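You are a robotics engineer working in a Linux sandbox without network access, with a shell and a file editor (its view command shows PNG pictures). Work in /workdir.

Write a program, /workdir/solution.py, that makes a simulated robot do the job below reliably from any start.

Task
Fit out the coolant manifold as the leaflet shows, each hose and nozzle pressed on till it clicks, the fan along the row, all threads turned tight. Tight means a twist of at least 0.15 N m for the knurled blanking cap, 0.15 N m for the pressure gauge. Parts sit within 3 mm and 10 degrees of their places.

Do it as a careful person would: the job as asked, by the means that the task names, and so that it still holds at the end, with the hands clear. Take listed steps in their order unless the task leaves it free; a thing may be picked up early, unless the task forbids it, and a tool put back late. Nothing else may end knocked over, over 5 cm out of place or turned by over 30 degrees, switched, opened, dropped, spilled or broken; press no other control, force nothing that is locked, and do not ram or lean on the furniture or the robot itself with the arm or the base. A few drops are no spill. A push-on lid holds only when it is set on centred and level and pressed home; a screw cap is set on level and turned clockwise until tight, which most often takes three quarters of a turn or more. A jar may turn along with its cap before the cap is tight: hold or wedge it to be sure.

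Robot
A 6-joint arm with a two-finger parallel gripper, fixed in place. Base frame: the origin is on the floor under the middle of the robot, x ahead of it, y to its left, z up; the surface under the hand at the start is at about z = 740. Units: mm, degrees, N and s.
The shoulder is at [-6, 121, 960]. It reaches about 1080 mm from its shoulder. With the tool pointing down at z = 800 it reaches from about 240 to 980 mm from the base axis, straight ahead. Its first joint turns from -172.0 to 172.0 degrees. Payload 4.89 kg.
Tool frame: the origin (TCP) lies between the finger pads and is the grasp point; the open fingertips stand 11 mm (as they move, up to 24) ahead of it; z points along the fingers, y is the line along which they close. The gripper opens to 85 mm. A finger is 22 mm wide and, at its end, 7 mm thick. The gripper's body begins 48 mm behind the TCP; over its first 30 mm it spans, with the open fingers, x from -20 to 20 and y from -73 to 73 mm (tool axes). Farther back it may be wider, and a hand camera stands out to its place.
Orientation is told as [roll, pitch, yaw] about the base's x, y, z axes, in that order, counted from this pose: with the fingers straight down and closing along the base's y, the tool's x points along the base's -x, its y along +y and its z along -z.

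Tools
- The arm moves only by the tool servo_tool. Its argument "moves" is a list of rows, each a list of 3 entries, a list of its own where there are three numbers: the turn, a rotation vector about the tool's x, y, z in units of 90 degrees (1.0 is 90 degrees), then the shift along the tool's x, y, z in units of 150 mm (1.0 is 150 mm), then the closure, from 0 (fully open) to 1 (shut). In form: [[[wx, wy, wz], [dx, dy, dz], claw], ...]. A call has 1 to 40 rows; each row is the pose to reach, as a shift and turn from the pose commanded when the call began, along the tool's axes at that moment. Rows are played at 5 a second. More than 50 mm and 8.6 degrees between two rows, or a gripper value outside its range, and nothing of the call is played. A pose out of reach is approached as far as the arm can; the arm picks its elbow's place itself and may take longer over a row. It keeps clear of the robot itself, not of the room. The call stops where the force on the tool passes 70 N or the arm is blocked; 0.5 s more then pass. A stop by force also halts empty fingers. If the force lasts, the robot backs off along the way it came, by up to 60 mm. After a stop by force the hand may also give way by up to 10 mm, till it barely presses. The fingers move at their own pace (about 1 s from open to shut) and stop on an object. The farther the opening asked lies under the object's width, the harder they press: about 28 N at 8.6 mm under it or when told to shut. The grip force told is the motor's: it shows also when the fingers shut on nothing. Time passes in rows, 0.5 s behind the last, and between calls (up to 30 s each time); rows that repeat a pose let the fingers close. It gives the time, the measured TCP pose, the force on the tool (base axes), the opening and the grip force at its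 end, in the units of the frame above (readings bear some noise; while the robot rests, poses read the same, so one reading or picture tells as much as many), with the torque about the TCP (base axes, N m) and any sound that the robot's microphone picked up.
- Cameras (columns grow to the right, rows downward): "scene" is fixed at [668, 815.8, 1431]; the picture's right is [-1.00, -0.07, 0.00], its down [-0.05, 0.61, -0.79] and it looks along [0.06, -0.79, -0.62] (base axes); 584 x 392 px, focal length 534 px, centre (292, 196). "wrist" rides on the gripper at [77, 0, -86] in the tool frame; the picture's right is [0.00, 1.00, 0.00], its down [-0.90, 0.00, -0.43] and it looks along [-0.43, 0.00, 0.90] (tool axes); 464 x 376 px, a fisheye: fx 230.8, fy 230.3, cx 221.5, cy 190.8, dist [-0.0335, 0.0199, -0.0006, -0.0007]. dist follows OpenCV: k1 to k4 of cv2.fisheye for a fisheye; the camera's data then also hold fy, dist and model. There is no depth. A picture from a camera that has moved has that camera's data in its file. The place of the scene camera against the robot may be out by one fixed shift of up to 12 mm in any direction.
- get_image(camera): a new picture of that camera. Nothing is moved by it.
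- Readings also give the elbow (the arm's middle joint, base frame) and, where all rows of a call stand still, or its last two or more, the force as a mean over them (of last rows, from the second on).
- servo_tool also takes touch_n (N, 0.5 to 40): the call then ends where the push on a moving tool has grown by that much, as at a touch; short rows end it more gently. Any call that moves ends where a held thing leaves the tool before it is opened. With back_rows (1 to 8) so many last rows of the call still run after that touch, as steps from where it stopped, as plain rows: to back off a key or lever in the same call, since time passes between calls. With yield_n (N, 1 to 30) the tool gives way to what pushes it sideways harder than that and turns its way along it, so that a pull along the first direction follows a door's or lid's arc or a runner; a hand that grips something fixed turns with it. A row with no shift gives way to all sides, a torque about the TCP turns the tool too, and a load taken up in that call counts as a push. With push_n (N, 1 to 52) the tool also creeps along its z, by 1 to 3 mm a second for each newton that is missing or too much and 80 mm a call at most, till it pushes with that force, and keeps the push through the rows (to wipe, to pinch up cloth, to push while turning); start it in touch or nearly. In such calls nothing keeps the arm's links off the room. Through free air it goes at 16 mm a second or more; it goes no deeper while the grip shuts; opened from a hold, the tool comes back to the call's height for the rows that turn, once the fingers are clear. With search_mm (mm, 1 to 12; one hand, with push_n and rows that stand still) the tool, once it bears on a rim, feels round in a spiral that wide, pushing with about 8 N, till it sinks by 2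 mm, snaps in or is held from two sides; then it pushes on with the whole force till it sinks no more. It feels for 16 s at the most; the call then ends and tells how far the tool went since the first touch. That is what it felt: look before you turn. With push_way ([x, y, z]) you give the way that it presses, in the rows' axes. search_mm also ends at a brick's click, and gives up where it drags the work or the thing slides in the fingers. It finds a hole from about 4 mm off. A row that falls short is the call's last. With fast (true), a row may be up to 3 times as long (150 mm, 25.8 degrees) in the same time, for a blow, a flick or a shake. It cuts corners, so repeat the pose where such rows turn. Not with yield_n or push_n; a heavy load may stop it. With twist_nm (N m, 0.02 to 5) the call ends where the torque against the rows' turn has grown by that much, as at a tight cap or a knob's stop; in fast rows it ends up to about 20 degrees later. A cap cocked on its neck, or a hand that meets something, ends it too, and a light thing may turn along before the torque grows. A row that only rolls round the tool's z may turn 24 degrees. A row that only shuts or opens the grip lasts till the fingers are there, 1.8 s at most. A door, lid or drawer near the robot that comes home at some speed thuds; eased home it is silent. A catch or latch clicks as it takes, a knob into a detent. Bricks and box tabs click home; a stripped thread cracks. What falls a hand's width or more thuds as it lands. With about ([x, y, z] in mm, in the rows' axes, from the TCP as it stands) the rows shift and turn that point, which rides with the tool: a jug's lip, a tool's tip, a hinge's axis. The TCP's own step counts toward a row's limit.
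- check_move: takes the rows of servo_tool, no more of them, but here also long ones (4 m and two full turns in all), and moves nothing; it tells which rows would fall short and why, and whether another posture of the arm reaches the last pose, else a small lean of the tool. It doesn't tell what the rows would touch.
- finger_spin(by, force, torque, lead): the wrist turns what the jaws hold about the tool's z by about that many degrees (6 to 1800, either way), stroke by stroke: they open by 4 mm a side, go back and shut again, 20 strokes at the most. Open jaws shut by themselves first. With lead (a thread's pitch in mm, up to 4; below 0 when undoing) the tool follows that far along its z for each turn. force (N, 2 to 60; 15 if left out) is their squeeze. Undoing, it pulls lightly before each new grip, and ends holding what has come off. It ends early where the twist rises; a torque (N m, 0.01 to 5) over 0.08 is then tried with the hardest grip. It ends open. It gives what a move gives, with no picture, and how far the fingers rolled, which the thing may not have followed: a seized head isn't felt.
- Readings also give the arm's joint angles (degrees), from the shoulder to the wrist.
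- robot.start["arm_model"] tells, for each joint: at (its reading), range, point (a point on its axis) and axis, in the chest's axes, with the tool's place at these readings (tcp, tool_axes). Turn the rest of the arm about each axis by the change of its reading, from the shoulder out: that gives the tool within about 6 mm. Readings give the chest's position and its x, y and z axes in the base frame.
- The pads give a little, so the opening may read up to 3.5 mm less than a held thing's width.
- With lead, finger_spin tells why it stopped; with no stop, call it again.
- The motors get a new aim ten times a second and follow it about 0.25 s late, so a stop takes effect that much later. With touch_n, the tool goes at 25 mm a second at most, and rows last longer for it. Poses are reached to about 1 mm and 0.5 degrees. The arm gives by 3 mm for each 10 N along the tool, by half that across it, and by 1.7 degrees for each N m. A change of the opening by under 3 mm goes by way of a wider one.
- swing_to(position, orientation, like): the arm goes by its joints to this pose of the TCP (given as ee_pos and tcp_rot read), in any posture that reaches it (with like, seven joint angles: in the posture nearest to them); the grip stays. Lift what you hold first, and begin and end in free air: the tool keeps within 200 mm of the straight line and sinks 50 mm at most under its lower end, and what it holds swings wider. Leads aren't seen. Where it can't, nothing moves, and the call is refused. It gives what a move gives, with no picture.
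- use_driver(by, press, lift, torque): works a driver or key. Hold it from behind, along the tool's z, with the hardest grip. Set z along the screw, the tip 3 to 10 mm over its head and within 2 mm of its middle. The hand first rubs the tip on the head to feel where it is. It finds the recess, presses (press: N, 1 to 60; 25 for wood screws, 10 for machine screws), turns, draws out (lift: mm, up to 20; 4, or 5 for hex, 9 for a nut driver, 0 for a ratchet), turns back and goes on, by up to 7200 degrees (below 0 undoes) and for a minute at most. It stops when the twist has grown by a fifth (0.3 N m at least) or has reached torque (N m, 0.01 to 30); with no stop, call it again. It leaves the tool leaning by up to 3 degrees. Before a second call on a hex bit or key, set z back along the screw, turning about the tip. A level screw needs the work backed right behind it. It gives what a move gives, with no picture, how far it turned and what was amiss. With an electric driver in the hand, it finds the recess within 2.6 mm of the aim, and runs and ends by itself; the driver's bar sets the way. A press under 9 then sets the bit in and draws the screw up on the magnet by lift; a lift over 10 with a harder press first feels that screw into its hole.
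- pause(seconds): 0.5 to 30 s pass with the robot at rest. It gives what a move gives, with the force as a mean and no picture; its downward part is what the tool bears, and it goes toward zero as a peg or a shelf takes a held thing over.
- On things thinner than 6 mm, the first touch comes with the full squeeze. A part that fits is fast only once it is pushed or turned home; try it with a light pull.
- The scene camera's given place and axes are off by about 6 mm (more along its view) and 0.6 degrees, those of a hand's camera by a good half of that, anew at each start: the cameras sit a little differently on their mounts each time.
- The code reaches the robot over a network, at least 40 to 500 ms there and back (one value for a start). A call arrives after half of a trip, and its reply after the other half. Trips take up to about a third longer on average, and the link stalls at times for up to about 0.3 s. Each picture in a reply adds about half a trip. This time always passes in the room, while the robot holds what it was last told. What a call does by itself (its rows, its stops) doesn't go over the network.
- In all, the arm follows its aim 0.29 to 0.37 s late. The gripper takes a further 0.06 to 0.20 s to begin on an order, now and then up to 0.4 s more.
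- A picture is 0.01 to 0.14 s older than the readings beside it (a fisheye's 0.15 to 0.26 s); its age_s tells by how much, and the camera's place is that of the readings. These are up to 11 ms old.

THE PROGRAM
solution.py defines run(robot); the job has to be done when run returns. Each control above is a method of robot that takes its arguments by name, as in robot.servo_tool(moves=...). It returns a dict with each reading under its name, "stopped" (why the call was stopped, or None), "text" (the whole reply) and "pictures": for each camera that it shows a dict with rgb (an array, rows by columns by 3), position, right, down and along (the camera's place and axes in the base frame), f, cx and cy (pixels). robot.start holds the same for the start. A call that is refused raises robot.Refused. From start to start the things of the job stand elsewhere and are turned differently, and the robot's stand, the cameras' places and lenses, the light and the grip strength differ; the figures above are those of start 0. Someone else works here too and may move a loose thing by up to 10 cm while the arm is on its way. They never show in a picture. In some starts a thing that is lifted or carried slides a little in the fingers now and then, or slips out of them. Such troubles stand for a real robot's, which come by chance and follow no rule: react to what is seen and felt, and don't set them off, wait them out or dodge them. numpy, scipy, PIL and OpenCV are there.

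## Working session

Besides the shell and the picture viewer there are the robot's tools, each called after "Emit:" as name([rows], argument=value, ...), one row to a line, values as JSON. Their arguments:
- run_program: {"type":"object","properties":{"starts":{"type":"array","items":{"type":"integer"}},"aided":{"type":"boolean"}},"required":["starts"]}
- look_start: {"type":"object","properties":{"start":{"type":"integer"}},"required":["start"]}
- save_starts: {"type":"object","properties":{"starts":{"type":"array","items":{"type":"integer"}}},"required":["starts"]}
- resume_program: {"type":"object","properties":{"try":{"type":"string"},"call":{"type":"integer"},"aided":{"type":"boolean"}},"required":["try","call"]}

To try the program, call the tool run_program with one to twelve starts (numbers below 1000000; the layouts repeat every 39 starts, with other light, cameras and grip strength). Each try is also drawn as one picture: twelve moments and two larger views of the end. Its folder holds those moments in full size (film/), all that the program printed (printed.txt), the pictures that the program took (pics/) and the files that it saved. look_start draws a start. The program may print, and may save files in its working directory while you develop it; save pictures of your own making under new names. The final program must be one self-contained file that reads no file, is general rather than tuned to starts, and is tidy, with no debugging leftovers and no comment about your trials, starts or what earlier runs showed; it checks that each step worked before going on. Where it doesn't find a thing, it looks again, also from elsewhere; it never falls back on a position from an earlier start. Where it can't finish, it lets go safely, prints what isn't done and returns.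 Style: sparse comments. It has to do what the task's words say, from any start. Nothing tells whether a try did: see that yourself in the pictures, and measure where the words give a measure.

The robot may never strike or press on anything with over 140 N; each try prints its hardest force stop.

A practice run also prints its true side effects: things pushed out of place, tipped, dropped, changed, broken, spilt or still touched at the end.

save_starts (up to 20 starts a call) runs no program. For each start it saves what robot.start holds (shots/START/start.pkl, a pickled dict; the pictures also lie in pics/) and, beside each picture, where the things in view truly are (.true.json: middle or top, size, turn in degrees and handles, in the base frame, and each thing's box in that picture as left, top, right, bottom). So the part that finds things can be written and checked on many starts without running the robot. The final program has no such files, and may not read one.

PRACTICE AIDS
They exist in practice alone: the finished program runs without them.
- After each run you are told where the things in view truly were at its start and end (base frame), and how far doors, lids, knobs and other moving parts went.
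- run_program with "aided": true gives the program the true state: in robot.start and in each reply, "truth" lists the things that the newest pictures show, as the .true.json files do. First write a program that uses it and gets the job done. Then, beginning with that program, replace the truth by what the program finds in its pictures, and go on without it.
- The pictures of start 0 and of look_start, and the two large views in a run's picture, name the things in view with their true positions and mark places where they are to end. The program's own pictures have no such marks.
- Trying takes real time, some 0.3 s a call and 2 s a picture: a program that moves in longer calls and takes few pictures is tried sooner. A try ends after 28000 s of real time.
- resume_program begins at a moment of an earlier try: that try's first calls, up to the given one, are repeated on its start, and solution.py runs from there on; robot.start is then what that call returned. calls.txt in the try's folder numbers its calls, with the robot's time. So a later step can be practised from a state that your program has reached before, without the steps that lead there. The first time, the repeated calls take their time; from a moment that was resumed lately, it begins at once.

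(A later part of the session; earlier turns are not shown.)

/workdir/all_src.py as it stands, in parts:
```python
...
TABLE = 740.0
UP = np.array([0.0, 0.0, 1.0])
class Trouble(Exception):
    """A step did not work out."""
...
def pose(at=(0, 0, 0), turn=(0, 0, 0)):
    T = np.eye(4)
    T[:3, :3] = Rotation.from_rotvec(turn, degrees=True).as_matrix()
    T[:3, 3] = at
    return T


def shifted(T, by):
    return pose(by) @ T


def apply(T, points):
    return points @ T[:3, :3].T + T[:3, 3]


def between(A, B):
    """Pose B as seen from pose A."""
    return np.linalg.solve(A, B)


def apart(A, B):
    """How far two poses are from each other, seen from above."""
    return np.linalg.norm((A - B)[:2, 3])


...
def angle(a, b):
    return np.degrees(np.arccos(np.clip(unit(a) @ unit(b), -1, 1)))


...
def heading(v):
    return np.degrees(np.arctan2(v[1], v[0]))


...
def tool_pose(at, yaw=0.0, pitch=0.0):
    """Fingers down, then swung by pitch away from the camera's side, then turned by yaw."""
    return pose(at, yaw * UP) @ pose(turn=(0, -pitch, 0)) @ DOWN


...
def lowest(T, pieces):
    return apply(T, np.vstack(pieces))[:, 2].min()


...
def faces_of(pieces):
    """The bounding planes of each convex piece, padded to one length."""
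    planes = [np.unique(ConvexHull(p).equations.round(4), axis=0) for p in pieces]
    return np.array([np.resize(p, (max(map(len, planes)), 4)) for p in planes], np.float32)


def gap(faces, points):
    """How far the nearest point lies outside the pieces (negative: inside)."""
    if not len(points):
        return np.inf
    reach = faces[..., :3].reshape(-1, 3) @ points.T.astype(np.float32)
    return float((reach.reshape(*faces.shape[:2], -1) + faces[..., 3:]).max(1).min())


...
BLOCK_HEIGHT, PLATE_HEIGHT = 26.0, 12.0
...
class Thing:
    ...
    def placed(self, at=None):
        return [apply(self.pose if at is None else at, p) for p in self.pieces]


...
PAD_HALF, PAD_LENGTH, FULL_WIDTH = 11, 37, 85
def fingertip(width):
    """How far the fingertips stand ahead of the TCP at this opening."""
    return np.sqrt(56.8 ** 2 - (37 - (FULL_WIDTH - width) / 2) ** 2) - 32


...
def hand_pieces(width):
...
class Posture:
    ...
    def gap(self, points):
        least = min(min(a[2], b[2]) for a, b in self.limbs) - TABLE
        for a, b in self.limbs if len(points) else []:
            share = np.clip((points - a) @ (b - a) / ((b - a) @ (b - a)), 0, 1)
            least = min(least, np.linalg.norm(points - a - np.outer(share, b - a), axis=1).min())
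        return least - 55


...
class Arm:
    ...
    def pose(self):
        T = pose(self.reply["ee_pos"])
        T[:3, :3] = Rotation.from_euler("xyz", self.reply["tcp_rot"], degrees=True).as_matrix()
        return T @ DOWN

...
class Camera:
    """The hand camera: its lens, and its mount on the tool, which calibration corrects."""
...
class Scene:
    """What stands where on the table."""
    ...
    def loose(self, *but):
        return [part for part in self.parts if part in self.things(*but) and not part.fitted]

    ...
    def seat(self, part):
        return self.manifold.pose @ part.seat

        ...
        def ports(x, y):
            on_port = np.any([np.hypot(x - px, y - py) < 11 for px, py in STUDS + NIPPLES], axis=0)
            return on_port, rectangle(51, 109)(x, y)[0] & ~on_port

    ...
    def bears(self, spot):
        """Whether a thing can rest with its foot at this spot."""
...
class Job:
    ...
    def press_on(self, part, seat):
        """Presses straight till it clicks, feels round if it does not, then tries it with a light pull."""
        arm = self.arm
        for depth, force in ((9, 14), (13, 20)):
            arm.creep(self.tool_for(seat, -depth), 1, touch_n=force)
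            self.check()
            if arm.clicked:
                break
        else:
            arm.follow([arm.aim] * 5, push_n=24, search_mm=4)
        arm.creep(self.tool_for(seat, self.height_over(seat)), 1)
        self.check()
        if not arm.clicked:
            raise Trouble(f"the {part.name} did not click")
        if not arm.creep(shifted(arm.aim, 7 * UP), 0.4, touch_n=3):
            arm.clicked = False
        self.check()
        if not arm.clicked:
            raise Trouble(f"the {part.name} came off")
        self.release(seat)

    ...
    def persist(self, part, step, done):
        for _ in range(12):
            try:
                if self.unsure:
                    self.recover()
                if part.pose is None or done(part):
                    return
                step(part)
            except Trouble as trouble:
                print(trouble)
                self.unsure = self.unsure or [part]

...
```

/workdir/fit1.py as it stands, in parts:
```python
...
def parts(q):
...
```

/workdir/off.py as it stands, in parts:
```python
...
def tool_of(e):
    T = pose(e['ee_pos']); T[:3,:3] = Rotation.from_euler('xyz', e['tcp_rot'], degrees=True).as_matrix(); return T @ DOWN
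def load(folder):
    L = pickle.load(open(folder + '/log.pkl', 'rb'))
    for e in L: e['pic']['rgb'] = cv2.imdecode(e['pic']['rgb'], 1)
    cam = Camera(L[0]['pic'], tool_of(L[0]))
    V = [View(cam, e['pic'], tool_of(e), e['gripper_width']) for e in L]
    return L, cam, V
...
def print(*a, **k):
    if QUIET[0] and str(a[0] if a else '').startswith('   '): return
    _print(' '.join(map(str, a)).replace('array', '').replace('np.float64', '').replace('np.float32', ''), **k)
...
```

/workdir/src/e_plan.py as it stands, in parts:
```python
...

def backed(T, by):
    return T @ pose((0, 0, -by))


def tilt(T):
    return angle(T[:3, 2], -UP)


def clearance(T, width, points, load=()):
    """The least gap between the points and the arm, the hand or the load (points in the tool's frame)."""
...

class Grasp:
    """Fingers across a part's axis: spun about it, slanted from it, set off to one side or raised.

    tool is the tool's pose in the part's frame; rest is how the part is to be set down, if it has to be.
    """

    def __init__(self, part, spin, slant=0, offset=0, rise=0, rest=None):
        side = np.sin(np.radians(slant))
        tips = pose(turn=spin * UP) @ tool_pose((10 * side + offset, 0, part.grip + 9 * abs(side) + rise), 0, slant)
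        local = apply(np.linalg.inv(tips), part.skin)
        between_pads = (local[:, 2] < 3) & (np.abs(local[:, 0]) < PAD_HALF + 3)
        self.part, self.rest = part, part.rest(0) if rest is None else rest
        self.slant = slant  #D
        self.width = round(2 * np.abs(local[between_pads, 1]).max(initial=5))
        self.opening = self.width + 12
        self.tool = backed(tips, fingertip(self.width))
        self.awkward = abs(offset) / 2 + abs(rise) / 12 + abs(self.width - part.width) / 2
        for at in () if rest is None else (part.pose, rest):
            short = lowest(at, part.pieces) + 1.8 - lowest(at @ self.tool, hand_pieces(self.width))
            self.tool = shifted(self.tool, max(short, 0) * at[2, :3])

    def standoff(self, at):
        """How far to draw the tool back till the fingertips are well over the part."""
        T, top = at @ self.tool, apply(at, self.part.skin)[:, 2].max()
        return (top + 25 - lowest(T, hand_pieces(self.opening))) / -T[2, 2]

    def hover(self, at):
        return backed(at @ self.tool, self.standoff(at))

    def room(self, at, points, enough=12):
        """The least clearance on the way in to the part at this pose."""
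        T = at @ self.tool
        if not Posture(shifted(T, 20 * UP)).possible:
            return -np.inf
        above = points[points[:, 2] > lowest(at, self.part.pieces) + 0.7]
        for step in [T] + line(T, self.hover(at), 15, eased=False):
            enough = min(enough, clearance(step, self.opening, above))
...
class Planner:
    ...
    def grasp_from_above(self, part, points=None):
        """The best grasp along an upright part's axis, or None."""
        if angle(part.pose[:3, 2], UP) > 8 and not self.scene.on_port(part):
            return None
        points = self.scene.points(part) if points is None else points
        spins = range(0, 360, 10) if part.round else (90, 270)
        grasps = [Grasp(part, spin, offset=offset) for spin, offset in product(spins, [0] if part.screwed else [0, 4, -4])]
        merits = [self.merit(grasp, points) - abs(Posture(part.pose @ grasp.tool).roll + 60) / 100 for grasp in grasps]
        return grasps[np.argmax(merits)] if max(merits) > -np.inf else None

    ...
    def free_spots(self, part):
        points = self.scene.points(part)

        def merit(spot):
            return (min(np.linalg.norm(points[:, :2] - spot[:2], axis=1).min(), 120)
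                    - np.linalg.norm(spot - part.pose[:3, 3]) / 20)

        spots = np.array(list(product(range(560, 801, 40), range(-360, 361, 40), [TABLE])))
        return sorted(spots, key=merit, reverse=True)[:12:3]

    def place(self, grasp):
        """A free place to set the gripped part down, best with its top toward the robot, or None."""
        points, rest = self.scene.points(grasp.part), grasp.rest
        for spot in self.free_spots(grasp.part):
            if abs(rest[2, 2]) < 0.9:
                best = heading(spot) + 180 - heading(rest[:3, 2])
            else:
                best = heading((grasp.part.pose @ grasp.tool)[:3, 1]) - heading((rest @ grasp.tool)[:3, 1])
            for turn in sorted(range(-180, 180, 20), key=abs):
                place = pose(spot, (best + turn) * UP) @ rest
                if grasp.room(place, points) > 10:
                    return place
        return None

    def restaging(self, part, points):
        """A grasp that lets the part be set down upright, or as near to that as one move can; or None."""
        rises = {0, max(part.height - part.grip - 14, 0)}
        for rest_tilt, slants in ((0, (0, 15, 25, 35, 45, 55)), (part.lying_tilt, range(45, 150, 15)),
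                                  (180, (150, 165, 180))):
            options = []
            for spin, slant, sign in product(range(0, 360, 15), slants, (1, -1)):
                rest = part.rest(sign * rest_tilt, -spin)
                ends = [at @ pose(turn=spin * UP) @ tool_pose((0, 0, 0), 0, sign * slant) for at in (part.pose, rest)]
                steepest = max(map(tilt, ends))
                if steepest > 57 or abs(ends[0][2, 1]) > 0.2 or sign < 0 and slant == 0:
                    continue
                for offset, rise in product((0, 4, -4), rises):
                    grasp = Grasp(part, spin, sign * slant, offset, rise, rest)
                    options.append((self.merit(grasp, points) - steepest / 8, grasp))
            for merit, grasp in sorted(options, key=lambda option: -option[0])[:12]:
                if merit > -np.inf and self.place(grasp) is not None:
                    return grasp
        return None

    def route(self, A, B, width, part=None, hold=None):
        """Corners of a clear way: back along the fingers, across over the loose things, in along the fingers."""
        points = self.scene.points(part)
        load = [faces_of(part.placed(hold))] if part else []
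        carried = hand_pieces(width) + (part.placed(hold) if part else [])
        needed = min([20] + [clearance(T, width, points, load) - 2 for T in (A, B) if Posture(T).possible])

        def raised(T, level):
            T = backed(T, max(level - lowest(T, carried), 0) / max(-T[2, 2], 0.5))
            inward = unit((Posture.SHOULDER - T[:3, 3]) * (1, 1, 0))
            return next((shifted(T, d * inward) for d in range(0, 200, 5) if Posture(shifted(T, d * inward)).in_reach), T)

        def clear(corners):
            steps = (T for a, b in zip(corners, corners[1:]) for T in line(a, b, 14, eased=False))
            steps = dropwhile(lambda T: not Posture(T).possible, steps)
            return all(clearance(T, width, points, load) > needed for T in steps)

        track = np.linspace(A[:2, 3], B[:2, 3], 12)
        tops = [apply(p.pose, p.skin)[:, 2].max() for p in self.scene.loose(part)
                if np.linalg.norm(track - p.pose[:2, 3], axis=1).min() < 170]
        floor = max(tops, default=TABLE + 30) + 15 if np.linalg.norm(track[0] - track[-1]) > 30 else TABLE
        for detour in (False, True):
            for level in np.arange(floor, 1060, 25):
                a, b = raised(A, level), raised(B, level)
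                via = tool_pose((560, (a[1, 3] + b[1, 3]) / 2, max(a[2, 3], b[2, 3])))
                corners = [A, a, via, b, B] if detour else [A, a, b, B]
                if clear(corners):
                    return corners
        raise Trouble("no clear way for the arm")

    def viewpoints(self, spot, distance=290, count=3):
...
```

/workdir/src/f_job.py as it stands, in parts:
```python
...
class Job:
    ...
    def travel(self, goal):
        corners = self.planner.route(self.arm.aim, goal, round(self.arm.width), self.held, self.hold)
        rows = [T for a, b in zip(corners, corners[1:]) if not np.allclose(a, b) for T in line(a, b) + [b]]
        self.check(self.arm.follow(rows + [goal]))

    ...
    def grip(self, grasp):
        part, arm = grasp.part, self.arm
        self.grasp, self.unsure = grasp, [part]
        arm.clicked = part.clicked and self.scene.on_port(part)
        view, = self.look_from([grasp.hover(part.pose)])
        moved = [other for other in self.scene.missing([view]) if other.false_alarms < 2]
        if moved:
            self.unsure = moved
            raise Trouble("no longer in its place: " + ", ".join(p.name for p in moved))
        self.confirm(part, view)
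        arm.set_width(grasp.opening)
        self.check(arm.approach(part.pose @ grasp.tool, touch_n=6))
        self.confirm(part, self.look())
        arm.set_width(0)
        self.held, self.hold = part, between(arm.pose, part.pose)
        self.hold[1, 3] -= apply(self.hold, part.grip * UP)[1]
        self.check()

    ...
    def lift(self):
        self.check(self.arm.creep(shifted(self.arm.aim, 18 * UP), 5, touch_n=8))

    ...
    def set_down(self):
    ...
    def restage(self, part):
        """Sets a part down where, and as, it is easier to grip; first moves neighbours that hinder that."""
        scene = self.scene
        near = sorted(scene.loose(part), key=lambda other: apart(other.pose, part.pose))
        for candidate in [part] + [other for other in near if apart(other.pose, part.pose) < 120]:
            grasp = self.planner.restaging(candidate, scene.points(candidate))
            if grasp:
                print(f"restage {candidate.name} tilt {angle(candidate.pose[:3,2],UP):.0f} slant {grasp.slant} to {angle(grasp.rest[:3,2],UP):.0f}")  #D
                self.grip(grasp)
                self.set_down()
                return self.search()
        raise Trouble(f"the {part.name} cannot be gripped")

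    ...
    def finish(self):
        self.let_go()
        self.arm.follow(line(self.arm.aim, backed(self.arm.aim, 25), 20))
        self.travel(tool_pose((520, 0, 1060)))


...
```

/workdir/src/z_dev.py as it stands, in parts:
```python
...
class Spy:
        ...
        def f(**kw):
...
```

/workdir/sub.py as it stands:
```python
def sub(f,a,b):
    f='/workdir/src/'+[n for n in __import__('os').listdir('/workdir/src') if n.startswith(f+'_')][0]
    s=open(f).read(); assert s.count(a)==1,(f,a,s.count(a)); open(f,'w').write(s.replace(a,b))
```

```bash
cd /workdir && cat > ed.py <<'EOF'
from sub import sub
sub('f', '((9, 14), (13, 20))', '((8, 22), (13, 24))')
sub('f', 'for _ in range(12):', 'for _ in range(25):')
sub('e', '''        self.part, self.rest = part, part.rest(0) if rest is None else rest
''', '''        self.part, self.spin, self.rest = part, spin, part.rest(0) if rest is None else rest
''')
sub('e', '''        return sorted(spots, key=merit, reverse=True)[:12:3]
''', '''        spots = spots[np.linalg.norm(spots - part.pose[:3, 3], axis=1) > 50]
        return sorted(spots, key=merit, reverse=True)[:12:3]
''')
s=open('src/e_plan.py').read()
a=s.index('    def place('); b=s.index('    def restaging(')
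sub('e', s[a:b], '''    def place(self, grasp):
        """A free place for the gripped part, or None. A lying part is laid so that it can be stood up from there."""
        part, rest = grasp.part, grasp.rest
        points, lying = self.scene.points(part), abs(rest[2, 2]) < 0.9
        sequels = [Grasp(part, grasp.spin + flip, side * part.lying_tilt / 2) for flip in (0, 180) for side in (1, -1)]
        for spot in self.free_spots(part):
            if lying:
                best = heading(spot) + 180 - heading(rest[:3, 2])
            else:
                best = heading((part.pose @ grasp.tool)[:3, 1]) - heading((rest @ grasp.tool)[:3, 1])
            for turn in sorted(range(-180, 180, 20), key=abs):
                place = pose(spot, (best + turn) * UP) @ rest
                if grasp.room(place, points) > 10 and (not lying or any(
                        tilt(place @ sequel.tool) < 57 and sequel.room(place, points) > 6 for sequel in sequels)):
                    return place
        return None

''')
EOF
python ed.py; cat > t9.py <<'EOF'
exec(open('/workdir/off.py').read())
L=pickle.load(open('runs/020_start12/log.pkl','rb'))[:1]; L[0]['pic']['rgb']=cv2.imdecode(L[0]['pic']['rgb'],1); cam=Camera(L[0]['pic'],tool_of(L[0]))
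rng=np.random.default_rng(int(sys.argv[1])); t0=time.time(); from collections import Counter; C=Counter()
while time.time()-t0<float(sys.argv[2]):
    sc=Scene(); mx=rng.choice([790,840,890]); my=rng.choice([-90,-40,10,60,110]); sc.manifold.pose=sc.ports.pose=pose((mx,my,TABLE))
    sc.holder.pose=pose((rng.uniform(700,900),my+rng.choice([-1,1])*rng.uniform(210,300),TABLE),(0,0,rng.uniform(0,90))); sc.leaflet.pose=pose((mx+300,my-40,TABLE),(0,0,rng.uniform(-6,6)))
    k=rng.integers(11); p=sc.parts[k]
    for q in sc.parts[:k]: q.pose=sc.seat(q)@pose(turn=(0,0,0)); q.fitted=True
    def drop(q,t,c,r):
        while True:
            xy=c+rng.uniform(-1,1,2)*r
            for lev in (TABLE+BLOCK_HEIGHT,TABLE+PLATE_HEIGHT,TABLE):
                at=np.r_[xy,lev]
                if not sc.bears(at) or (lev>TABLE and q is not p): continue
                T=pose(at,rng.uniform(0,360)*UP)@q.rest(t,rng.uniform(0,360) if q.round else 0); pts=sc.points(q)
                if gap(faces_of(q.placed(T)),pts[pts[:,2]>lev+.5])>(0.5 if q is p else 25) and xy[0]<mx+290: q.pose=T; return
    for q in sc.parts[k+1:]: drop(q,0,np.array([mx-20,my]),np.array([200,380]))
    near=rng.random()<.5
    drop(p,rng.choice([0,p.lying_tilt,180 if p.height<35 else p.lying_tilt],p=[.15,.65,.2]),np.array([mx-(0 if near else 30),my]),np.array([100,170] if near else [300,480]))
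    pl=Planner(sc,cam); start=(p.name,apply(p.pose,p.middle).round(),round(angle(p.pose[:3,2],UP)),p.pose[:3,2].round(1),'manifold',mx,my); steps=[]
    for i in range(7):
        if pl.grasp_from_above(p) is not None: break
        cands=[p]+[o for o in sorted(sc.loose(p),key=lambda o:apart(o.pose,p.pose)) if apart(o.pose,p.pose)<120]
        for c in cands:
            g=pl.restaging(c,sc.points(c))
            if g: c.pose=pl.place(g); steps.append((c is p,g.slant,round(angle(g.rest[:3,2],UP)))); break
        else: steps.append('STUCK'); break
    else: steps.append('LOOP')
    res=steps[-1] if steps and isinstance(steps[-1],str) else len(steps); C[res]+=1
    if isinstance(res,str) or res>3: print(start,'rel',(apply(p.pose,p.middle)-(mx,my,TABLE)).round(),steps,flush=True)
print(C)
EOF
export OMP_NUM_THREADS=1; (python t9.py 1 400 > /tmp/a.txt 2>&1 & python t9.py 2 400 > /tmp/b.txt 2>&1; wait); cat /tmp/a.txt /tmp/b.txt | cut -c1-230
```

```text
('pressure gauge', ([762.,   9., 760.]), 90, ([-0.2,  1. ,  0. ]), 'manifold', np.int64(840), np.int64(110)) rel [ -78. -101.   20.] [(False, 0, 0), (False, 0, 0), 'STUCK']
('left blanking cap', ([808.,  37., 752.]), 90, ([-0.9,  0.5,  0. ]), 'manifold', np.int64(840), np.int64(-90)) rel [-32. 127.  12.] ['STUCK']
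('left blanking cap', ([755.,  57., 778.]), 90, ([0.9, 0.3, 0. ]), 'manifold', np.int64(790), np.int64(-40)) rel [-35.  97.  38.] [(False, 0, 0), 'STUCK']
('fine nozzle', ([1096.,   -2.,  748.]), 104, ([ 0.4,  0.9, -0.2]), 'manifold', np.int64(840), np.int64(60)) rel [256. -62.   8.] ['STUCK']
('fan nozzle', ([884.,   6., 774.]), 106, ([ 0.9, -0.4, -0.3]), 'manifold', np.int64(890), np.int64(60)) rel [ -6. -54.  34.] [(False, 0, 0), 'STUCK']
('two-link hose', ([ 816., -165.,  752.]), 90, ([-0.9,  0.5,  0. ]), 'manifold', np.int64(790), np.int64(-40)) rel [  26. -125.   12.] ['STUCK']
('four-link hose', ([783., 135., 778.]), 90, ([ 0.6, -0.8,  0. ]), 'manifold', np.int64(790), np.int64(110)) rel [-7. 25. 38.] ['STUCK']
('bell nozzle', ([815.,  15., 754.]), 82, ([0.3, 0.9, 0.1]), 'manifold', np.int64(890), np.int64(-90)) rel [-75. 105.  14.] ['STUCK']
('five-link hose', ([870., 131., 752.]), 90, ([-0.1,  1. ,  0. ]), 'manifold', np.int64(790), np.int64(110)) rel [80. 21. 12.] [(False, 0, 0), (False, 0, 0), 'STUCK']
('pressure gauge', ([1110.,  396.,  754.]), 0, ([0., 0., 1.]), 'manifold', np.int64(890), np.int64(110)) rel [220. 286.  14.] [(False, 45, 0), (False, -35, 0), 'STUCK']
('five-link hose', ([1106., -327.,  786.]), 0, ([0., 0., 1.]), 'manifold', np.int64(890), np.int64(60)) rel [ 216. -387.   46.] ['STUCK']
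('pressure gauge', ([978., 492., 760.]), 90, ([ 0.1, -1. ,  0. ]), 'manifold', np.int64(890), np.int64(110)) rel [ 88. 382.  20.] [(False, 25, 0), 'STUCK']
('fan nozzle', ([ 974., -115.,  748.]), 106, ([-0. ,  1. , -0.3]), 'manifold', np.int64(890), np.int64(-40)) rel [ 84. -75.   8.] [(False, 15, 0), 'STUCK']
('fine nozzle', ([955.,  67., 762.]), 0, ([0., 0., 1.]), 'manifold', np.int64(890), np.int64(10)) rel [65. 57. 22.] ['STUCK']
('left blanking cap', ([838., -33., 778.]), 90, ([-0.1,  1. ,  0. ]), 'manifold', np.int64(840), np.int64(-40)) rel [-2.  7. 38.] [(False, 0, 0), 'STUCK']
('left blanking cap', ([1052.,  232.,  752.]), 90, ([-0.6,  0.8,  0. ]), 'manifold', np.int64(840), np.int64(-40)) rel [212. 272.  12.] [(False, -15, 0), 'STUCK']
('wide nozzle', ([859.,  65., 776.]), 100, ([ 0.9,  0.3, -0.2]), 'manifold', np.int64(890), np.int64(-40)) rel [-31. 105.  36.] ['STUCK']
('four-link hose', ([1141.,  255.,  752.]), 90, ([ 0.9, -0.3,  0. ]), 'manifold', np.int64(890), np.int64(-90)) rel [251. 345.  12.] [(False, 25, 0), 'STUCK']
('wide nozzle', ([842.,  66., 776.]), 100, ([ 0.6,  0.8, -0.2]), 'manifold', np.int64(840), np.int64(-40)) rel [  2. 106.  36.] [(False, 0, 0), 'STUCK']
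('right blanking cap', ([915.,  22., 752.]), 90, ([-0.9,  0.3,  0. ]), 'manifold', np.int64(840), np.int64(-40)) rel [75. 62. 12.] ['STUCK']
('right blanking cap', ([773., -46., 752.]), 90, ([-0.5,  0.9,  0. ]), 'manifold', np.int64(840), np.int64(10)) rel [-67. -56.  12.] ['STUCK']
('four-link hose', ([1015.,  147.,  752.]), 90, ([-0.3,  1. ,  0. ]), 'manifold', np.int64(790), np.int64(10)) rel [225. 137.  12.] ['STUCK']
('fan nozzle', ([ 803., -128.,  774.]), 106, ([-0.9,  0.4, -0.3]), 'manifold', np.int64(840), np.int64(-90)) rel [-37. -38.  34.] ['STUCK']
('pressure gauge', ([977., -20., 760.]), 90, ([0.4, 0.9, 0. ]), 'manifold', np.int64(890), np.int64(-90)) rel [87. 70. 20.] [(False, -15, 0), 'STUCK']
('fine nozzle', ([1071.,  129.,  748.]), 104, ([-0.9, -0.4, -0.2]), 'manifold', np.int64(840), np.int64(10)) rel [231. 119.   8.] ['STUCK']
('pressure gauge', ([709.,  84., 760.]), 90, ([0.7, 0.7, 0. ]), 'manifold', np.int64(790), np.int64(-40)) rel [-81. 124.  20.] [(False, 0, 0), 'STUCK']
('four-link hose', ([1037., -411.,  752.]), 90, ([-0.5, -0.8,  0. ]), 'manifold', np.int64(790), np.int64(-40)) rel [ 247. -371.   12.] ['STUCK']
('fine nozzle', ([1043.,  204.,  748.]), 104, ([-0.2,  1. , -0.2]), 'manifold', np.int64(840), np.int64(60)) rel [203. 144.   8.] ['STUCK']
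('wide nozzle', ([1029.,  214.,  750.]), 100, ([-0.2,  1. , -0.2]), 'manifold', np.int64(790), np.int64(-90)) rel [239. 304.  10.] ['STUCK']
('three-link hose', ([1029.,  126.,  752.]), 90, ([-0.3,  1. ,  0. ]), 'manifold', np.int64(790), np.int64(-40)) rel [239. 166.  12.] ['STUCK']
('pressure gauge', ([764.,   4., 760.]), 90, ([0.4, 0.9, 0. ]), 'manifold', np.int64(840), np.int64(110)) rel [ -76. -106.   20.] ['STUCK']
('pressure gauge', ([1081., -303.,  760.]), 90, ([-0.9, -0.3,  0. ]), 'manifold', np.int64(890), np.int64(110)) rel [ 191. -413.   20.] ['STUCK']
('bell nozzle', ([1060.,  535.,  754.]), 82, ([-0.9, -0.3,  0.1]), 'manifold', np.int64(890), np.int64(110)) rel [170. 425.  14.] ['STUCK']
('two-link hose', ([1085., -302.,  752.]), 90, ([ 0.1, -1. ,  0. ]), 'manifold', np.int64(840), np.int64(-40)) rel [ 245. -262.   12.] [(False, -25, 0), 'STUCK']
Counter({1: 59, 2: 58, 'STUCK': 34, 0: 22, 3: 1})
('wide nozzle', ([983.,  22., 750.]), 100, ([-0.8,  0.6, -0.2]), 'manifold', np.int64(890), np.int64(-40)) rel [93. 62. 10.] ['STUCK']
('wide nozzle', ([ 989., -263.,  750.]), 100, ([ 0.3,  0.9, -0.2]), 'manifold', np.int64(790), np.int64(110)) rel [ 199. -373.   10.] ['STUCK']
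('four-link hose', ([ 868., -223.,  752.]), 90, ([-0.8, -0.5,  0. ]), 'manifold', np.int64(790), np.int64(-90)) rel [  78. -133.   12.] ['STUCK']
('wide nozzle', ([882.,  87., 776.]), 100, ([-0.7, -0.7, -0.2]), 'manifold', np.int64(890), np.int64(110)) rel [ -8. -23.  36.] ['STUCK']
('fine nozzle', ([964.,  55., 762.]), 0, ([0., 0., 1.]), 'manifold', np.int64(890), np.int64(10)) rel [74. 45. 22.] ['STUCK']
('four-link hose', ([1111.,  289.,  752.]), 90, ([-0.9,  0.4,  0. ]), 'manifold', np.int64(890), np.int64(10)) rel [221. 279.  12.] ['STUCK']
('wide nozzle', ([847., 121., 776.]), 100, ([-1. , -0.2, -0.2]), 'manifold', np.int64(840), np.int64(60)) rel [ 7. 61. 36.] ['STUCK']
('two-link hose', ([896.,   2., 778.]), 90, ([0.1, 1. , 0. ]), 'manifold', np.int64(890), np.int64(-40)) rel [ 6. 42. 38.] [(False, 25, 0), 'STUCK']
('left blanking cap', ([816., -77., 778.]), 90, ([-0.9, -0.5,  0. ]), 'manifold', np.int64(840), np.int64(-40)) rel [-24. -37.  38.] ['STUCK']
('bell nozzle', ([ 845., -169.,  780.]), 82, ([-0. , -1. ,  0.1]), 'manifold', np.int64(840), np.int64(-90)) rel [  5. -79.  40.] ['STUCK']
('bell nozzle', ([1129.,   -0.,  754.]), 82, ([ 0.6, -0.8,  0.1]), 'manifold', np.int64(890), np.int64(110)) rel [ 239. -110.   14.] ['STUCK']
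('pressure gauge', ([959.,  -2., 760.]), 90, ([-1. , -0.1,  0. ]), 'manifold', np.int64(890), np.int64(10)) rel [ 69. -12.  20.] ['STUCK']
('right blanking cap', ([810.,  20., 778.]), 90, ([ 0.7, -0.7,  0. ]), 'manifold', np.int64(790), np.int64(-40)) rel [20. 60. 38.] ['STUCK']
('wide nozzle', ([878.,  64., 776.]), 100, ([ 0.9, -0.3, -0.2]), 'manifold', np.int64(840), np.int64(-40)) rel [ 38. 104.  36.] ['STUCK']
('three-link hose', ([714., -90., 752.]), 90, ([-0.2,  1. ,  0. ]), 'manifold', np.int64(790), np.int64(10)) rel [ -76. -100.   12.] [(False, 0, 0), (False, 0, 0), 'STUCK']
('fan nozzle', ([1095.,  396.,  748.]), 106, ([ 0.5, -0.8, -0.3]), 'manifold', np.int64(840), np.int64(60)) rel [255. 336.   8.] ['STUCK']
('left blanking cap', ([859.,  24., 752.]), 90, ([ 0.9, -0.5,  0. ]), 'manifold', np.int64(790), np.int64(10)) rel [69. 14. 12.] [(False, 0, 0), 'STUCK']
('three-link hose', ([973.,  76., 752.]), 90, ([ 0.1, -1. ,  0. ]), 'manifold', np.int64(890), np.int64(10)) rel [83. 66. 12.] [(False, -15, 0), 'STUCK']
('pressure gauge', ([806., 104., 760.]), 90, ([ 0.4, -0.9,  0. ]), 'manifold', np.int64(890), np.int64(110)) rel [-84.  -6.  20.] [(False, 0, 0), (False, 0, 0), 'STUCK']
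('wide nozzle', ([970., -23., 750.]), 100, ([ 0.2, -1. , -0.2]), 'manifold', np.int64(890), np.int64(60)) rel [ 80. -83.  10.] ['STUCK']
('pressure gauge', ([937., 110., 786.]), 90, ([0.8, 0.6, 0. ]), 'manifold', np.int64(890), np.int64(110)) rel [47. -0. 46.] [(False, -15, 0), 'STUCK']
('wide nozzle', ([965., 429., 750.]), 100, ([-0.8,  0.6, -0.2]), 'manifold', np.int64(790), np.int64(-40)) rel [175. 469.  10.] ['STUCK']
('four-link hose', ([817., -65., 752.]), 90, ([-0.1,  1. ,  0. ]), 'manifold', np.int64(890), np.int64(-40)) rel [-73. -25.  12.] ['STUCK']
('wide nozzle', ([816., -73., 750.]), 100, ([-0.9, -0.4, -0.2]), 'manifold', np.int64(790), np.int64(60)) rel [  26. -133.   10.] ['STUCK']
('bell nozzle', ([871., 126., 754.]), 82, ([0.2, 1. , 0.1]), 'manifold', np.int64(790), np.int64(110)) rel [81. 16. 14.] ['STUCK']
('five-link hose', ([826.,  86., 778.]), 90, ([-0.7,  0.7,  0. ]), 'manifold', np.int64(840), np.int64(60)) rel [-14.  26.  38.] ['STUCK']
('five-link hose', ([794.,  67., 778.]), 90, ([0.9, 0.4, 0. ]), 'manifold', np.int64(840), np.int64(110)) rel [-46. -43.  38.] ['STUCK']
('fan nozzle', ([1059.,  358.,  748.]), 106, ([-0.7, -0.7, -0.3]), 'manifold', np.int64(840), np.int64(-40)) rel [219. 398.   8.] ['STUCK']
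('two-link hose', ([722.,  97., 752.]), 90, ([-0.,  1.,  0.]), 'manifold', np.int64(790), np.int64(110)) rel [-68. -13.  12.] ['STUCK']
('three-link hose', ([1000.,  274.,  752.]), 90, ([ 0.3, -1. ,  0. ]), 'manifold', np.int64(840), np.int64(-40)) rel [160. 314.  12.] [(False, 15, 0), 'STUCK']
('fine nozzle', ([823.,   1., 774.]), 104, ([ 0.8, -0.6, -0.2]), 'manifold', np.int64(840), np.int64(60)) rel [-17. -59.  34.] ['STUCK']
Counter({1: 65, 2: 64, 'STUCK': 31, 0: 16, 3: 1})
```

```bash
cd /workdir && cat > ed.py <<'EOF'
from sub import sub
s=open('src/e_plan.py').read()
a=s.index('class Grasp:'); b=s.index('    def standoff(')
sub('e', s[a:b], '''class Grasp:
    """tips and tool are poses in the part's frame; rest is how the part is to be set down, if it has to be."""

    def __init__(self, part, tips, rest=None, play=6, awkward=0.0):
        x, y, z = apply(np.linalg.inv(tips), part.skin).T
        touched = y[(z < 3) & (np.abs(x) < PAD_HALF + 3)]
        low, high = (touched.min(), touched.max()) if len(touched) else (-5, 5)
        self.part, self.rest = part, part.rest(0) if rest is None else rest
        self.width = min(round(high - low), FULL_WIDTH)
        self.opening = min(self.width + 2 * play, FULL_WIDTH)
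        self.tool = tips @ pose((0, (low + high) / 2, -fingertip(self.width)))
        self.awkward = awkward

    @classmethod
    def across(cls, part, spin, slant=0, offset=0, rise=0, rest=None):
        """Fingers across the part's axis: spun about it, slanted from it, set off to one side or raised."""
        side = np.sin(np.radians(slant))
        tips = pose(turn=spin * UP) @ tool_pose((10 * side + offset, 0, part.grip + 9 * abs(side) + rise), 0, slant)
        grasp = cls(part, tips, rest)
        grasp.awkward = abs(offset) / 2 + abs(rise) / 12 + abs(grasp.width - part.width) / 2
        for at in () if rest is None else (part.pose, rest):
            grasp.tool = shifted(grasp.tool, max(1.8 - grasp.headroom(at), 0) * at[2, :3])
        return grasp

    def headroom(self, at):
        """How far the shut fingers stay over what the part rests on."""
        return lowest(at @ self.tool, hand_pieces(self.width)) - lowest(at, self.part.pieces)

''')
sub('e', 'grasps = [Grasp(part, spin, offset=offset) for spin, offset in product(spins, [0] if part.screwed else [0, 4, -4])]',
 'offsets = [0] if part.screwed else [0, 4, -4]\n        grasps = [Grasp.across(part, spin, offset=offset) for spin, offset in product(spins, offsets)]')
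sub('e', '''        points, lying = self.scene.points(part), abs(rest[2, 2]) < 0.9
        sequels = [Grasp(part, grasp.spin + flip, side * part.lying_tilt / 2) for flip in (0, 180) for side in (1, -1)]
''', '''        points, lying = self.scene.points(part), abs(angle(rest[:3, 2], UP) - part.lying_tilt) < 10
        sequels = [Grasp.across(part, heading(side * rest[2, :3]), side * part.lying_tilt / 2) for side in (1, -1)]
''')
sub('e', 'grasp = Grasp(part, spin, sign * slant, offset, rise, rest)', 'grasp = Grasp.across(part, spin, sign * slant, offset, rise, rest)')
sub('e', '''            for merit, grasp in sorted(options, key=lambda option: -option[0])[:12]:
                if merit > -np.inf and self.place(grasp) is not None:
                    return grasp
        return None
''', '''            if grasp := self.best_workable(options):
                return grasp
        return None

    def extraction(self, part, points):
        """A tight pinch, across or end to end and at any lean, that gets a hemmed-in or far part out; or None."""
        rest = shifted(part.pose, -np.r_[apply(part.pose, part.middle)[:2], lowest(part.pose, part.pieces)])
        points = points[np.linalg.norm(points - part.pose[:3, 3], axis=1) < 400]
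        options = []
        for yaw, pitch, roll in product(range(0, 360, 15), range(-45, 46, 15), (0, 15, -15)):
            T = tool_pose(part.pose[:3, 3], heading(part.pose[:3, 2]) + yaw, pitch) @ pose(turn=(roll, 0, 0))
            turned = between(part.pose, T)
            skew = abs(90 - angle(turned[:3, 1], UP))
            heights = [p[:, 2].mean() for p in part.pieces] if skew < 32 else [part.height / 2] if skew > 73 else []
            awkward = min(skew, 90 - skew) / 12 + tilt(T) / 30 + abs(roll) / 15
            for height, offset, depth in product(heights, (0, 7, -7), (4, 9)):
                grasp = Grasp(part, shifted(turned, height * UP) @ pose((offset, 0, depth)), rest, 3)
                if grasp.width < 80 and grasp.headroom(part.pose) > 1.2:
                    room = grasp.room(part.pose, points, 5)
                    if room > 0.5:
                        off_centre = (abs(offset) + abs(height - part.height / 2) / 4 - depth) / 7
                        options.append((room - awkward - off_centre, grasp))
        return self.best_workable(options)

    def best_workable(self, options):
        """Of pairs of merit and grasp, the best grasp that the arm can go to and carry to a free place."""
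        for merit, grasp in sorted(options, key=lambda option: -option[0])[:15]:
            part, hold = grasp.part, np.linalg.inv(grasp.tool)
            place = self.place(grasp) if merit > -np.inf else None
            if place is not None:
                lifted, above = (shifted(at @ grasp.tool, LIFT * UP) for at in (part.pose, place))
                if (clearance(lifted, grasp.width, self.scene.points(part), [faces_of(part.placed(hold))]) > 0
                        and self.route(PARKED, grasp.hover(part.pose), FULL_WIDTH)
                        and self.route(lifted, above, grasp.width, part, hold)):
                    return grasp
        return None
''')
sub('e', '''        raise Trouble("no clear way for the arm")
''', '''        return None
''')
sub('e', '''def backed(T, by):''', '''PARKED, LIFT = tool_pose((520, 0, 1060)), 18


def backed(T, by):''')
sub('f', '''        rows = [T for a, b in zip''', '''        if corners is None:
            raise Trouble("no clear way for the arm")
        rows = [T for a, b in zip''')
sub('f', 'self.travel(tool_pose((520, 0, 1060)))', 'self.travel(PARKED)')
sub('f', 'shifted(self.arm.aim, 18 * UP), 5', 'shifted(self.arm.aim, LIFT * UP), 5')
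sub('f', 'self.hold[1, 3] -= apply(self.hold, part.grip * UP)[1]', 'self.hold[1, 3] -= (self.hold @ grasp.tool)[1, 3]')
s=open('src/f_job.py').read()
a=s.index('        for candidate in [part] + [other for other in near'); b=s.index('                self.grip(grasp)\n                self.set_down()')
sub('f', s[a:b], '''        candidates = [part] + [other for other in near if apart(other.pose, part.pose) < 120]
        for plan, candidate in product((self.planner.restaging, self.planner.extraction), candidates):
            if grasp := plan(candidate, scene.points(candidate)):
                print(f"{plan.__name__} {candidate.name} tilt {angle(candidate.pose[:3,2],UP):.0f} tool {tilt(candidate.pose @ grasp.tool):.0f} w {grasp.width} to {angle(grasp.rest[:3,2],UP):.0f}")  #D
''')
s=open('t9.py').read()
s=s.replace("""        for c in cands:
            g=pl.restaging(c,sc.points(c))
            if g: c.pose=pl.place(g); steps.append((c is p,g.slant,round(angle(g.rest[:3,2],UP)))); break
""","""        for f,c in product((pl.restaging,pl.extraction),cands):
            t1=time.time(); g=f(c,sc.points(c))
            if g: steps.append((f.__name__[0]+'p'*(c is p),round(tilt(c.pose@g.tool)),g.width,round(g.room(c.pose,sc.points(c)),1),round(angle(g.rest[:3,2],UP)),round(time.time()-t1))); c.pose=pl.place(g); C[f.__name__]+=1; break
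""").replace("if isinstance(res,str) or res>3: print(start,'rel',(apply(p.pose,p.middle)-(mx,my,TABLE)).round(),steps,flush=True)","if isinstance(res,str) or res>3 or any(s[0][0]=='e' for s in steps): print(*start[:4],'rel',(start[1]-(mx,my,TABLE)).round(),steps,flush=True)")
open('t9.py','w').write(s)
EOF
python ed.py; export OMP_NUM_THREADS=1; (python t9.py 1 500 > /tmp/a.txt 2>&1 & python t9.py 2 500 > /tmp/b.txt 2>&1; wait); cat /tmp/a.txt /tmp/b.txt | tr -d "[]()'" | tr -s ' ' | cut -c1-200
```

```text
pressure gauge 762. 9. 760. 90 -0.2 1. 0. rel -78. -101. 20. r, 0, 24, 12, 0, 4, r, 0, 23, 12, 0, 10, STUCK
fine nozzle 974. -40. 748. 104 0.9 0.5 -0.2 rel 84. 0. 8. STUCK
left blanking cap 808. 37. 752. 90 -0.9 0.5 0. rel -32. 127. 12. STUCK
left blanking cap 939. -17. 752. 90 0.3 -0.9 0. rel 49. -127. 12. STUCK
right blanking cap 847. 62. 752. 90 1. -0.2 0. rel -43. 152. 12. r, 0, 23, 12, 0, 12, STUCK
right blanking cap 1014. -220. 748. 180 -0. 0. -1. rel 124. -180. 8. rp, 15, 24, 12, 180, 7, rp, 0, 24, 12, 180, 9, rp, 0, 24, 12, 180, 8, rp, 0, 24, 12, 180, 8, rp, 0, 24, 12, 180, 9, rp, 0, 24, 12, 
left blanking cap 816. 69. 774. 180 0. -0. -1. rel 26. 109. 34. rp, 0, 24, 12, 180, 7, rp, 0, 24, 12, 180, 10, rp, 0, 24, 12, 180, 9, rp, 0, 24, 12, 180, 8, rp, 0, 24, 12, 180, 8, rp, 0, 24, 12, 180, 
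bell nozzle 991. -185. 754. 82 -0.9 0.3 0.1 rel 151. -95. 14. STUCK
fine nozzle 921. -252. 748. 104 1. 0.1 -0.2 rel 81. -162. 8. rp, 46, 23, 8.6, 180, 6, rp, 0, 23, 12, 180, 12, rp, 0, 23, 12, 180, 12, rp, 0, 23, 12, 180, 12, rp, 0, 23, 12, 180, 12, rp, 0, 23, 12, 180
wide nozzle 693. -11. 750. 100 0.9 0.3 -0.2 rel -97. -21. 10. rp, 50, 24, 12, 180, 7, rp, 0, 24, 12, 180, 11, rp, 0, 24, 12, 180, 11, rp, 0, 24, 12, 180, 10, rp, 0, 24, 12, 180, 10, rp, 0, 24, 12, 180
left blanking cap 755. 57. 778. 90 0.9 0.3 0. rel -35. 97. 38. r, 0, 23, 12, 0, 11, STUCK
right blanking cap 888. 54. 778. 90 1. -0.2 0. rel -2. -6. 38. r, 0, 23, 12, 0, 11, STUCK
fine nozzle 1096. -2. 748. 104 0.4 0.9 -0.2 rel 256. -62. 8. STUCK
fan nozzle 884. 6. 774. 106 0.9 -0.4 -0.3 rel -6. -54. 34. r, 0, 24, 12, 0, 11, STUCK
three-link hose 932. -26. 752. 90 0.8 -0.5 0. rel 92. 64. 12. r, 15, 23, 12, 0, 4, STUCK
Counter{restaging: 51, 1: 11, STUCK: 11, LOOP: 4, 0: 3, 2: 1, 3: 1}
wide nozzle 983. 22. 750. 100 -0.8 0.6 -0.2 rel 93. 62. 10. STUCK
bell nozzle 995. 69. 754. 82 0.5 -0.9 0.1 rel 205. 109. 14. STUCK
wide nozzle 982. -190. 756. 180 0. 0. -1. rel 92. -150. 16. rp, 15, 24, 12, 180, 7, rp, 0, 24, 12, 180, 11, rp, 0, 24, 12, 180, 12, rp, 0, 24, 12, 180, 12, rp, 0, 24, 12, 180, 11, rp, 0, 24, 12, 180, 
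right blanking cap 705. -273. 748. 180 -0. 0. -1. rel -185. -333. 8. rp, 0, 24, 12, 180, 8, rp, 0, 24, 12, 180, 8, rp, 0, 24, 12, 180, 9, rp, 0, 24, 12, 180, 8, rp, 0, 24, 12, 180, 8, rp, 0, 24, 12, 1
wide nozzle 989. -263. 750. 100 0.3 0.9 -0.2 rel 199. -373. 10. STUCK
bell nozzle 864. -192. 782. 180 -0. -0. -1. rel -26. -102. 42. STUCK
pressure gauge 922. -22. 760. 90 0.6 0.8 0. rel 82. -132. 20. r, 15, 23, 12, 0, 6, STUCK
four-link hose 868. -223. 752. 90 -0.8 -0.5 0. rel 78. -133. 12. STUCK
right blanking cap 808. 211. 752. 90 -1. -0.3 0. rel 18. 151. 12. r, 0, 23, 11.0, 0, 8, STUCK
wide nozzle 882. 87. 776. 100 -0.7 -0.7 -0.2 rel -8. -23. 36. STUCK
fan nozzle 987. -223. 748. 106 -0.9 -0.4 -0.3 rel 97. -133. 8. r, 15, 24, 12, 0, 2, STUCK
left blanking cap 928. -68. 752. 90 -0.8 -0.5 0. rel 88. -28. 12. r, 15, 23, 12, 0, 5, r, 15, 23, 12, 0, 6, STUCK
two-link hose 1061. 248. 752. 90 1. 0.1 0. rel 171. 238. 12. STUCK
fine nozzle 964. 55. 762. 0 0. 0. 1. rel 74. 45. 22. ep, 15, 16, 4.7, 0, 6
two-link hose 928. -195. 752. 90 0.4 -0.9 0. rel 88. -105. 12. STUCK
four-link hose 969. -204. 752. 90 -0. 1. 0. rel 79. -164. 12. r, 25, 24, 12, 0, 3, r, 15, 23, 12, 0, 5, STUCK
left blanking cap 755. -85. 748. 180 0. 0. -1. rel -85. -45. 8. rp, 0, 24, 4.3, 180, 7, rp, 0, 24, 12, 180, 8, rp, 0, 24, 12, 180, 8, rp, 0, 24, 12, 180, 8, rp, 0, 24, 12, 180, 9, rp, 0, 24, 12, 180, 
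left blanking cap 832. 0. 774. 180 0. -0. -1. rel -8. 40. 34. rp, 0, 24, 6.0, 180, 6, rp, 0, 24, 12, 180, 8, rp, 0, 24, 12, 180, 8, rp, 0, 24, 12, 180, 8, rp, 0, 24, 12, 180, 8, rp, 0, 24, 12, 180, 8,
Counter{restaging: 46, STUCK: 13, 1: 12, LOOP: 4, 0: 3, extraction: 1}
```

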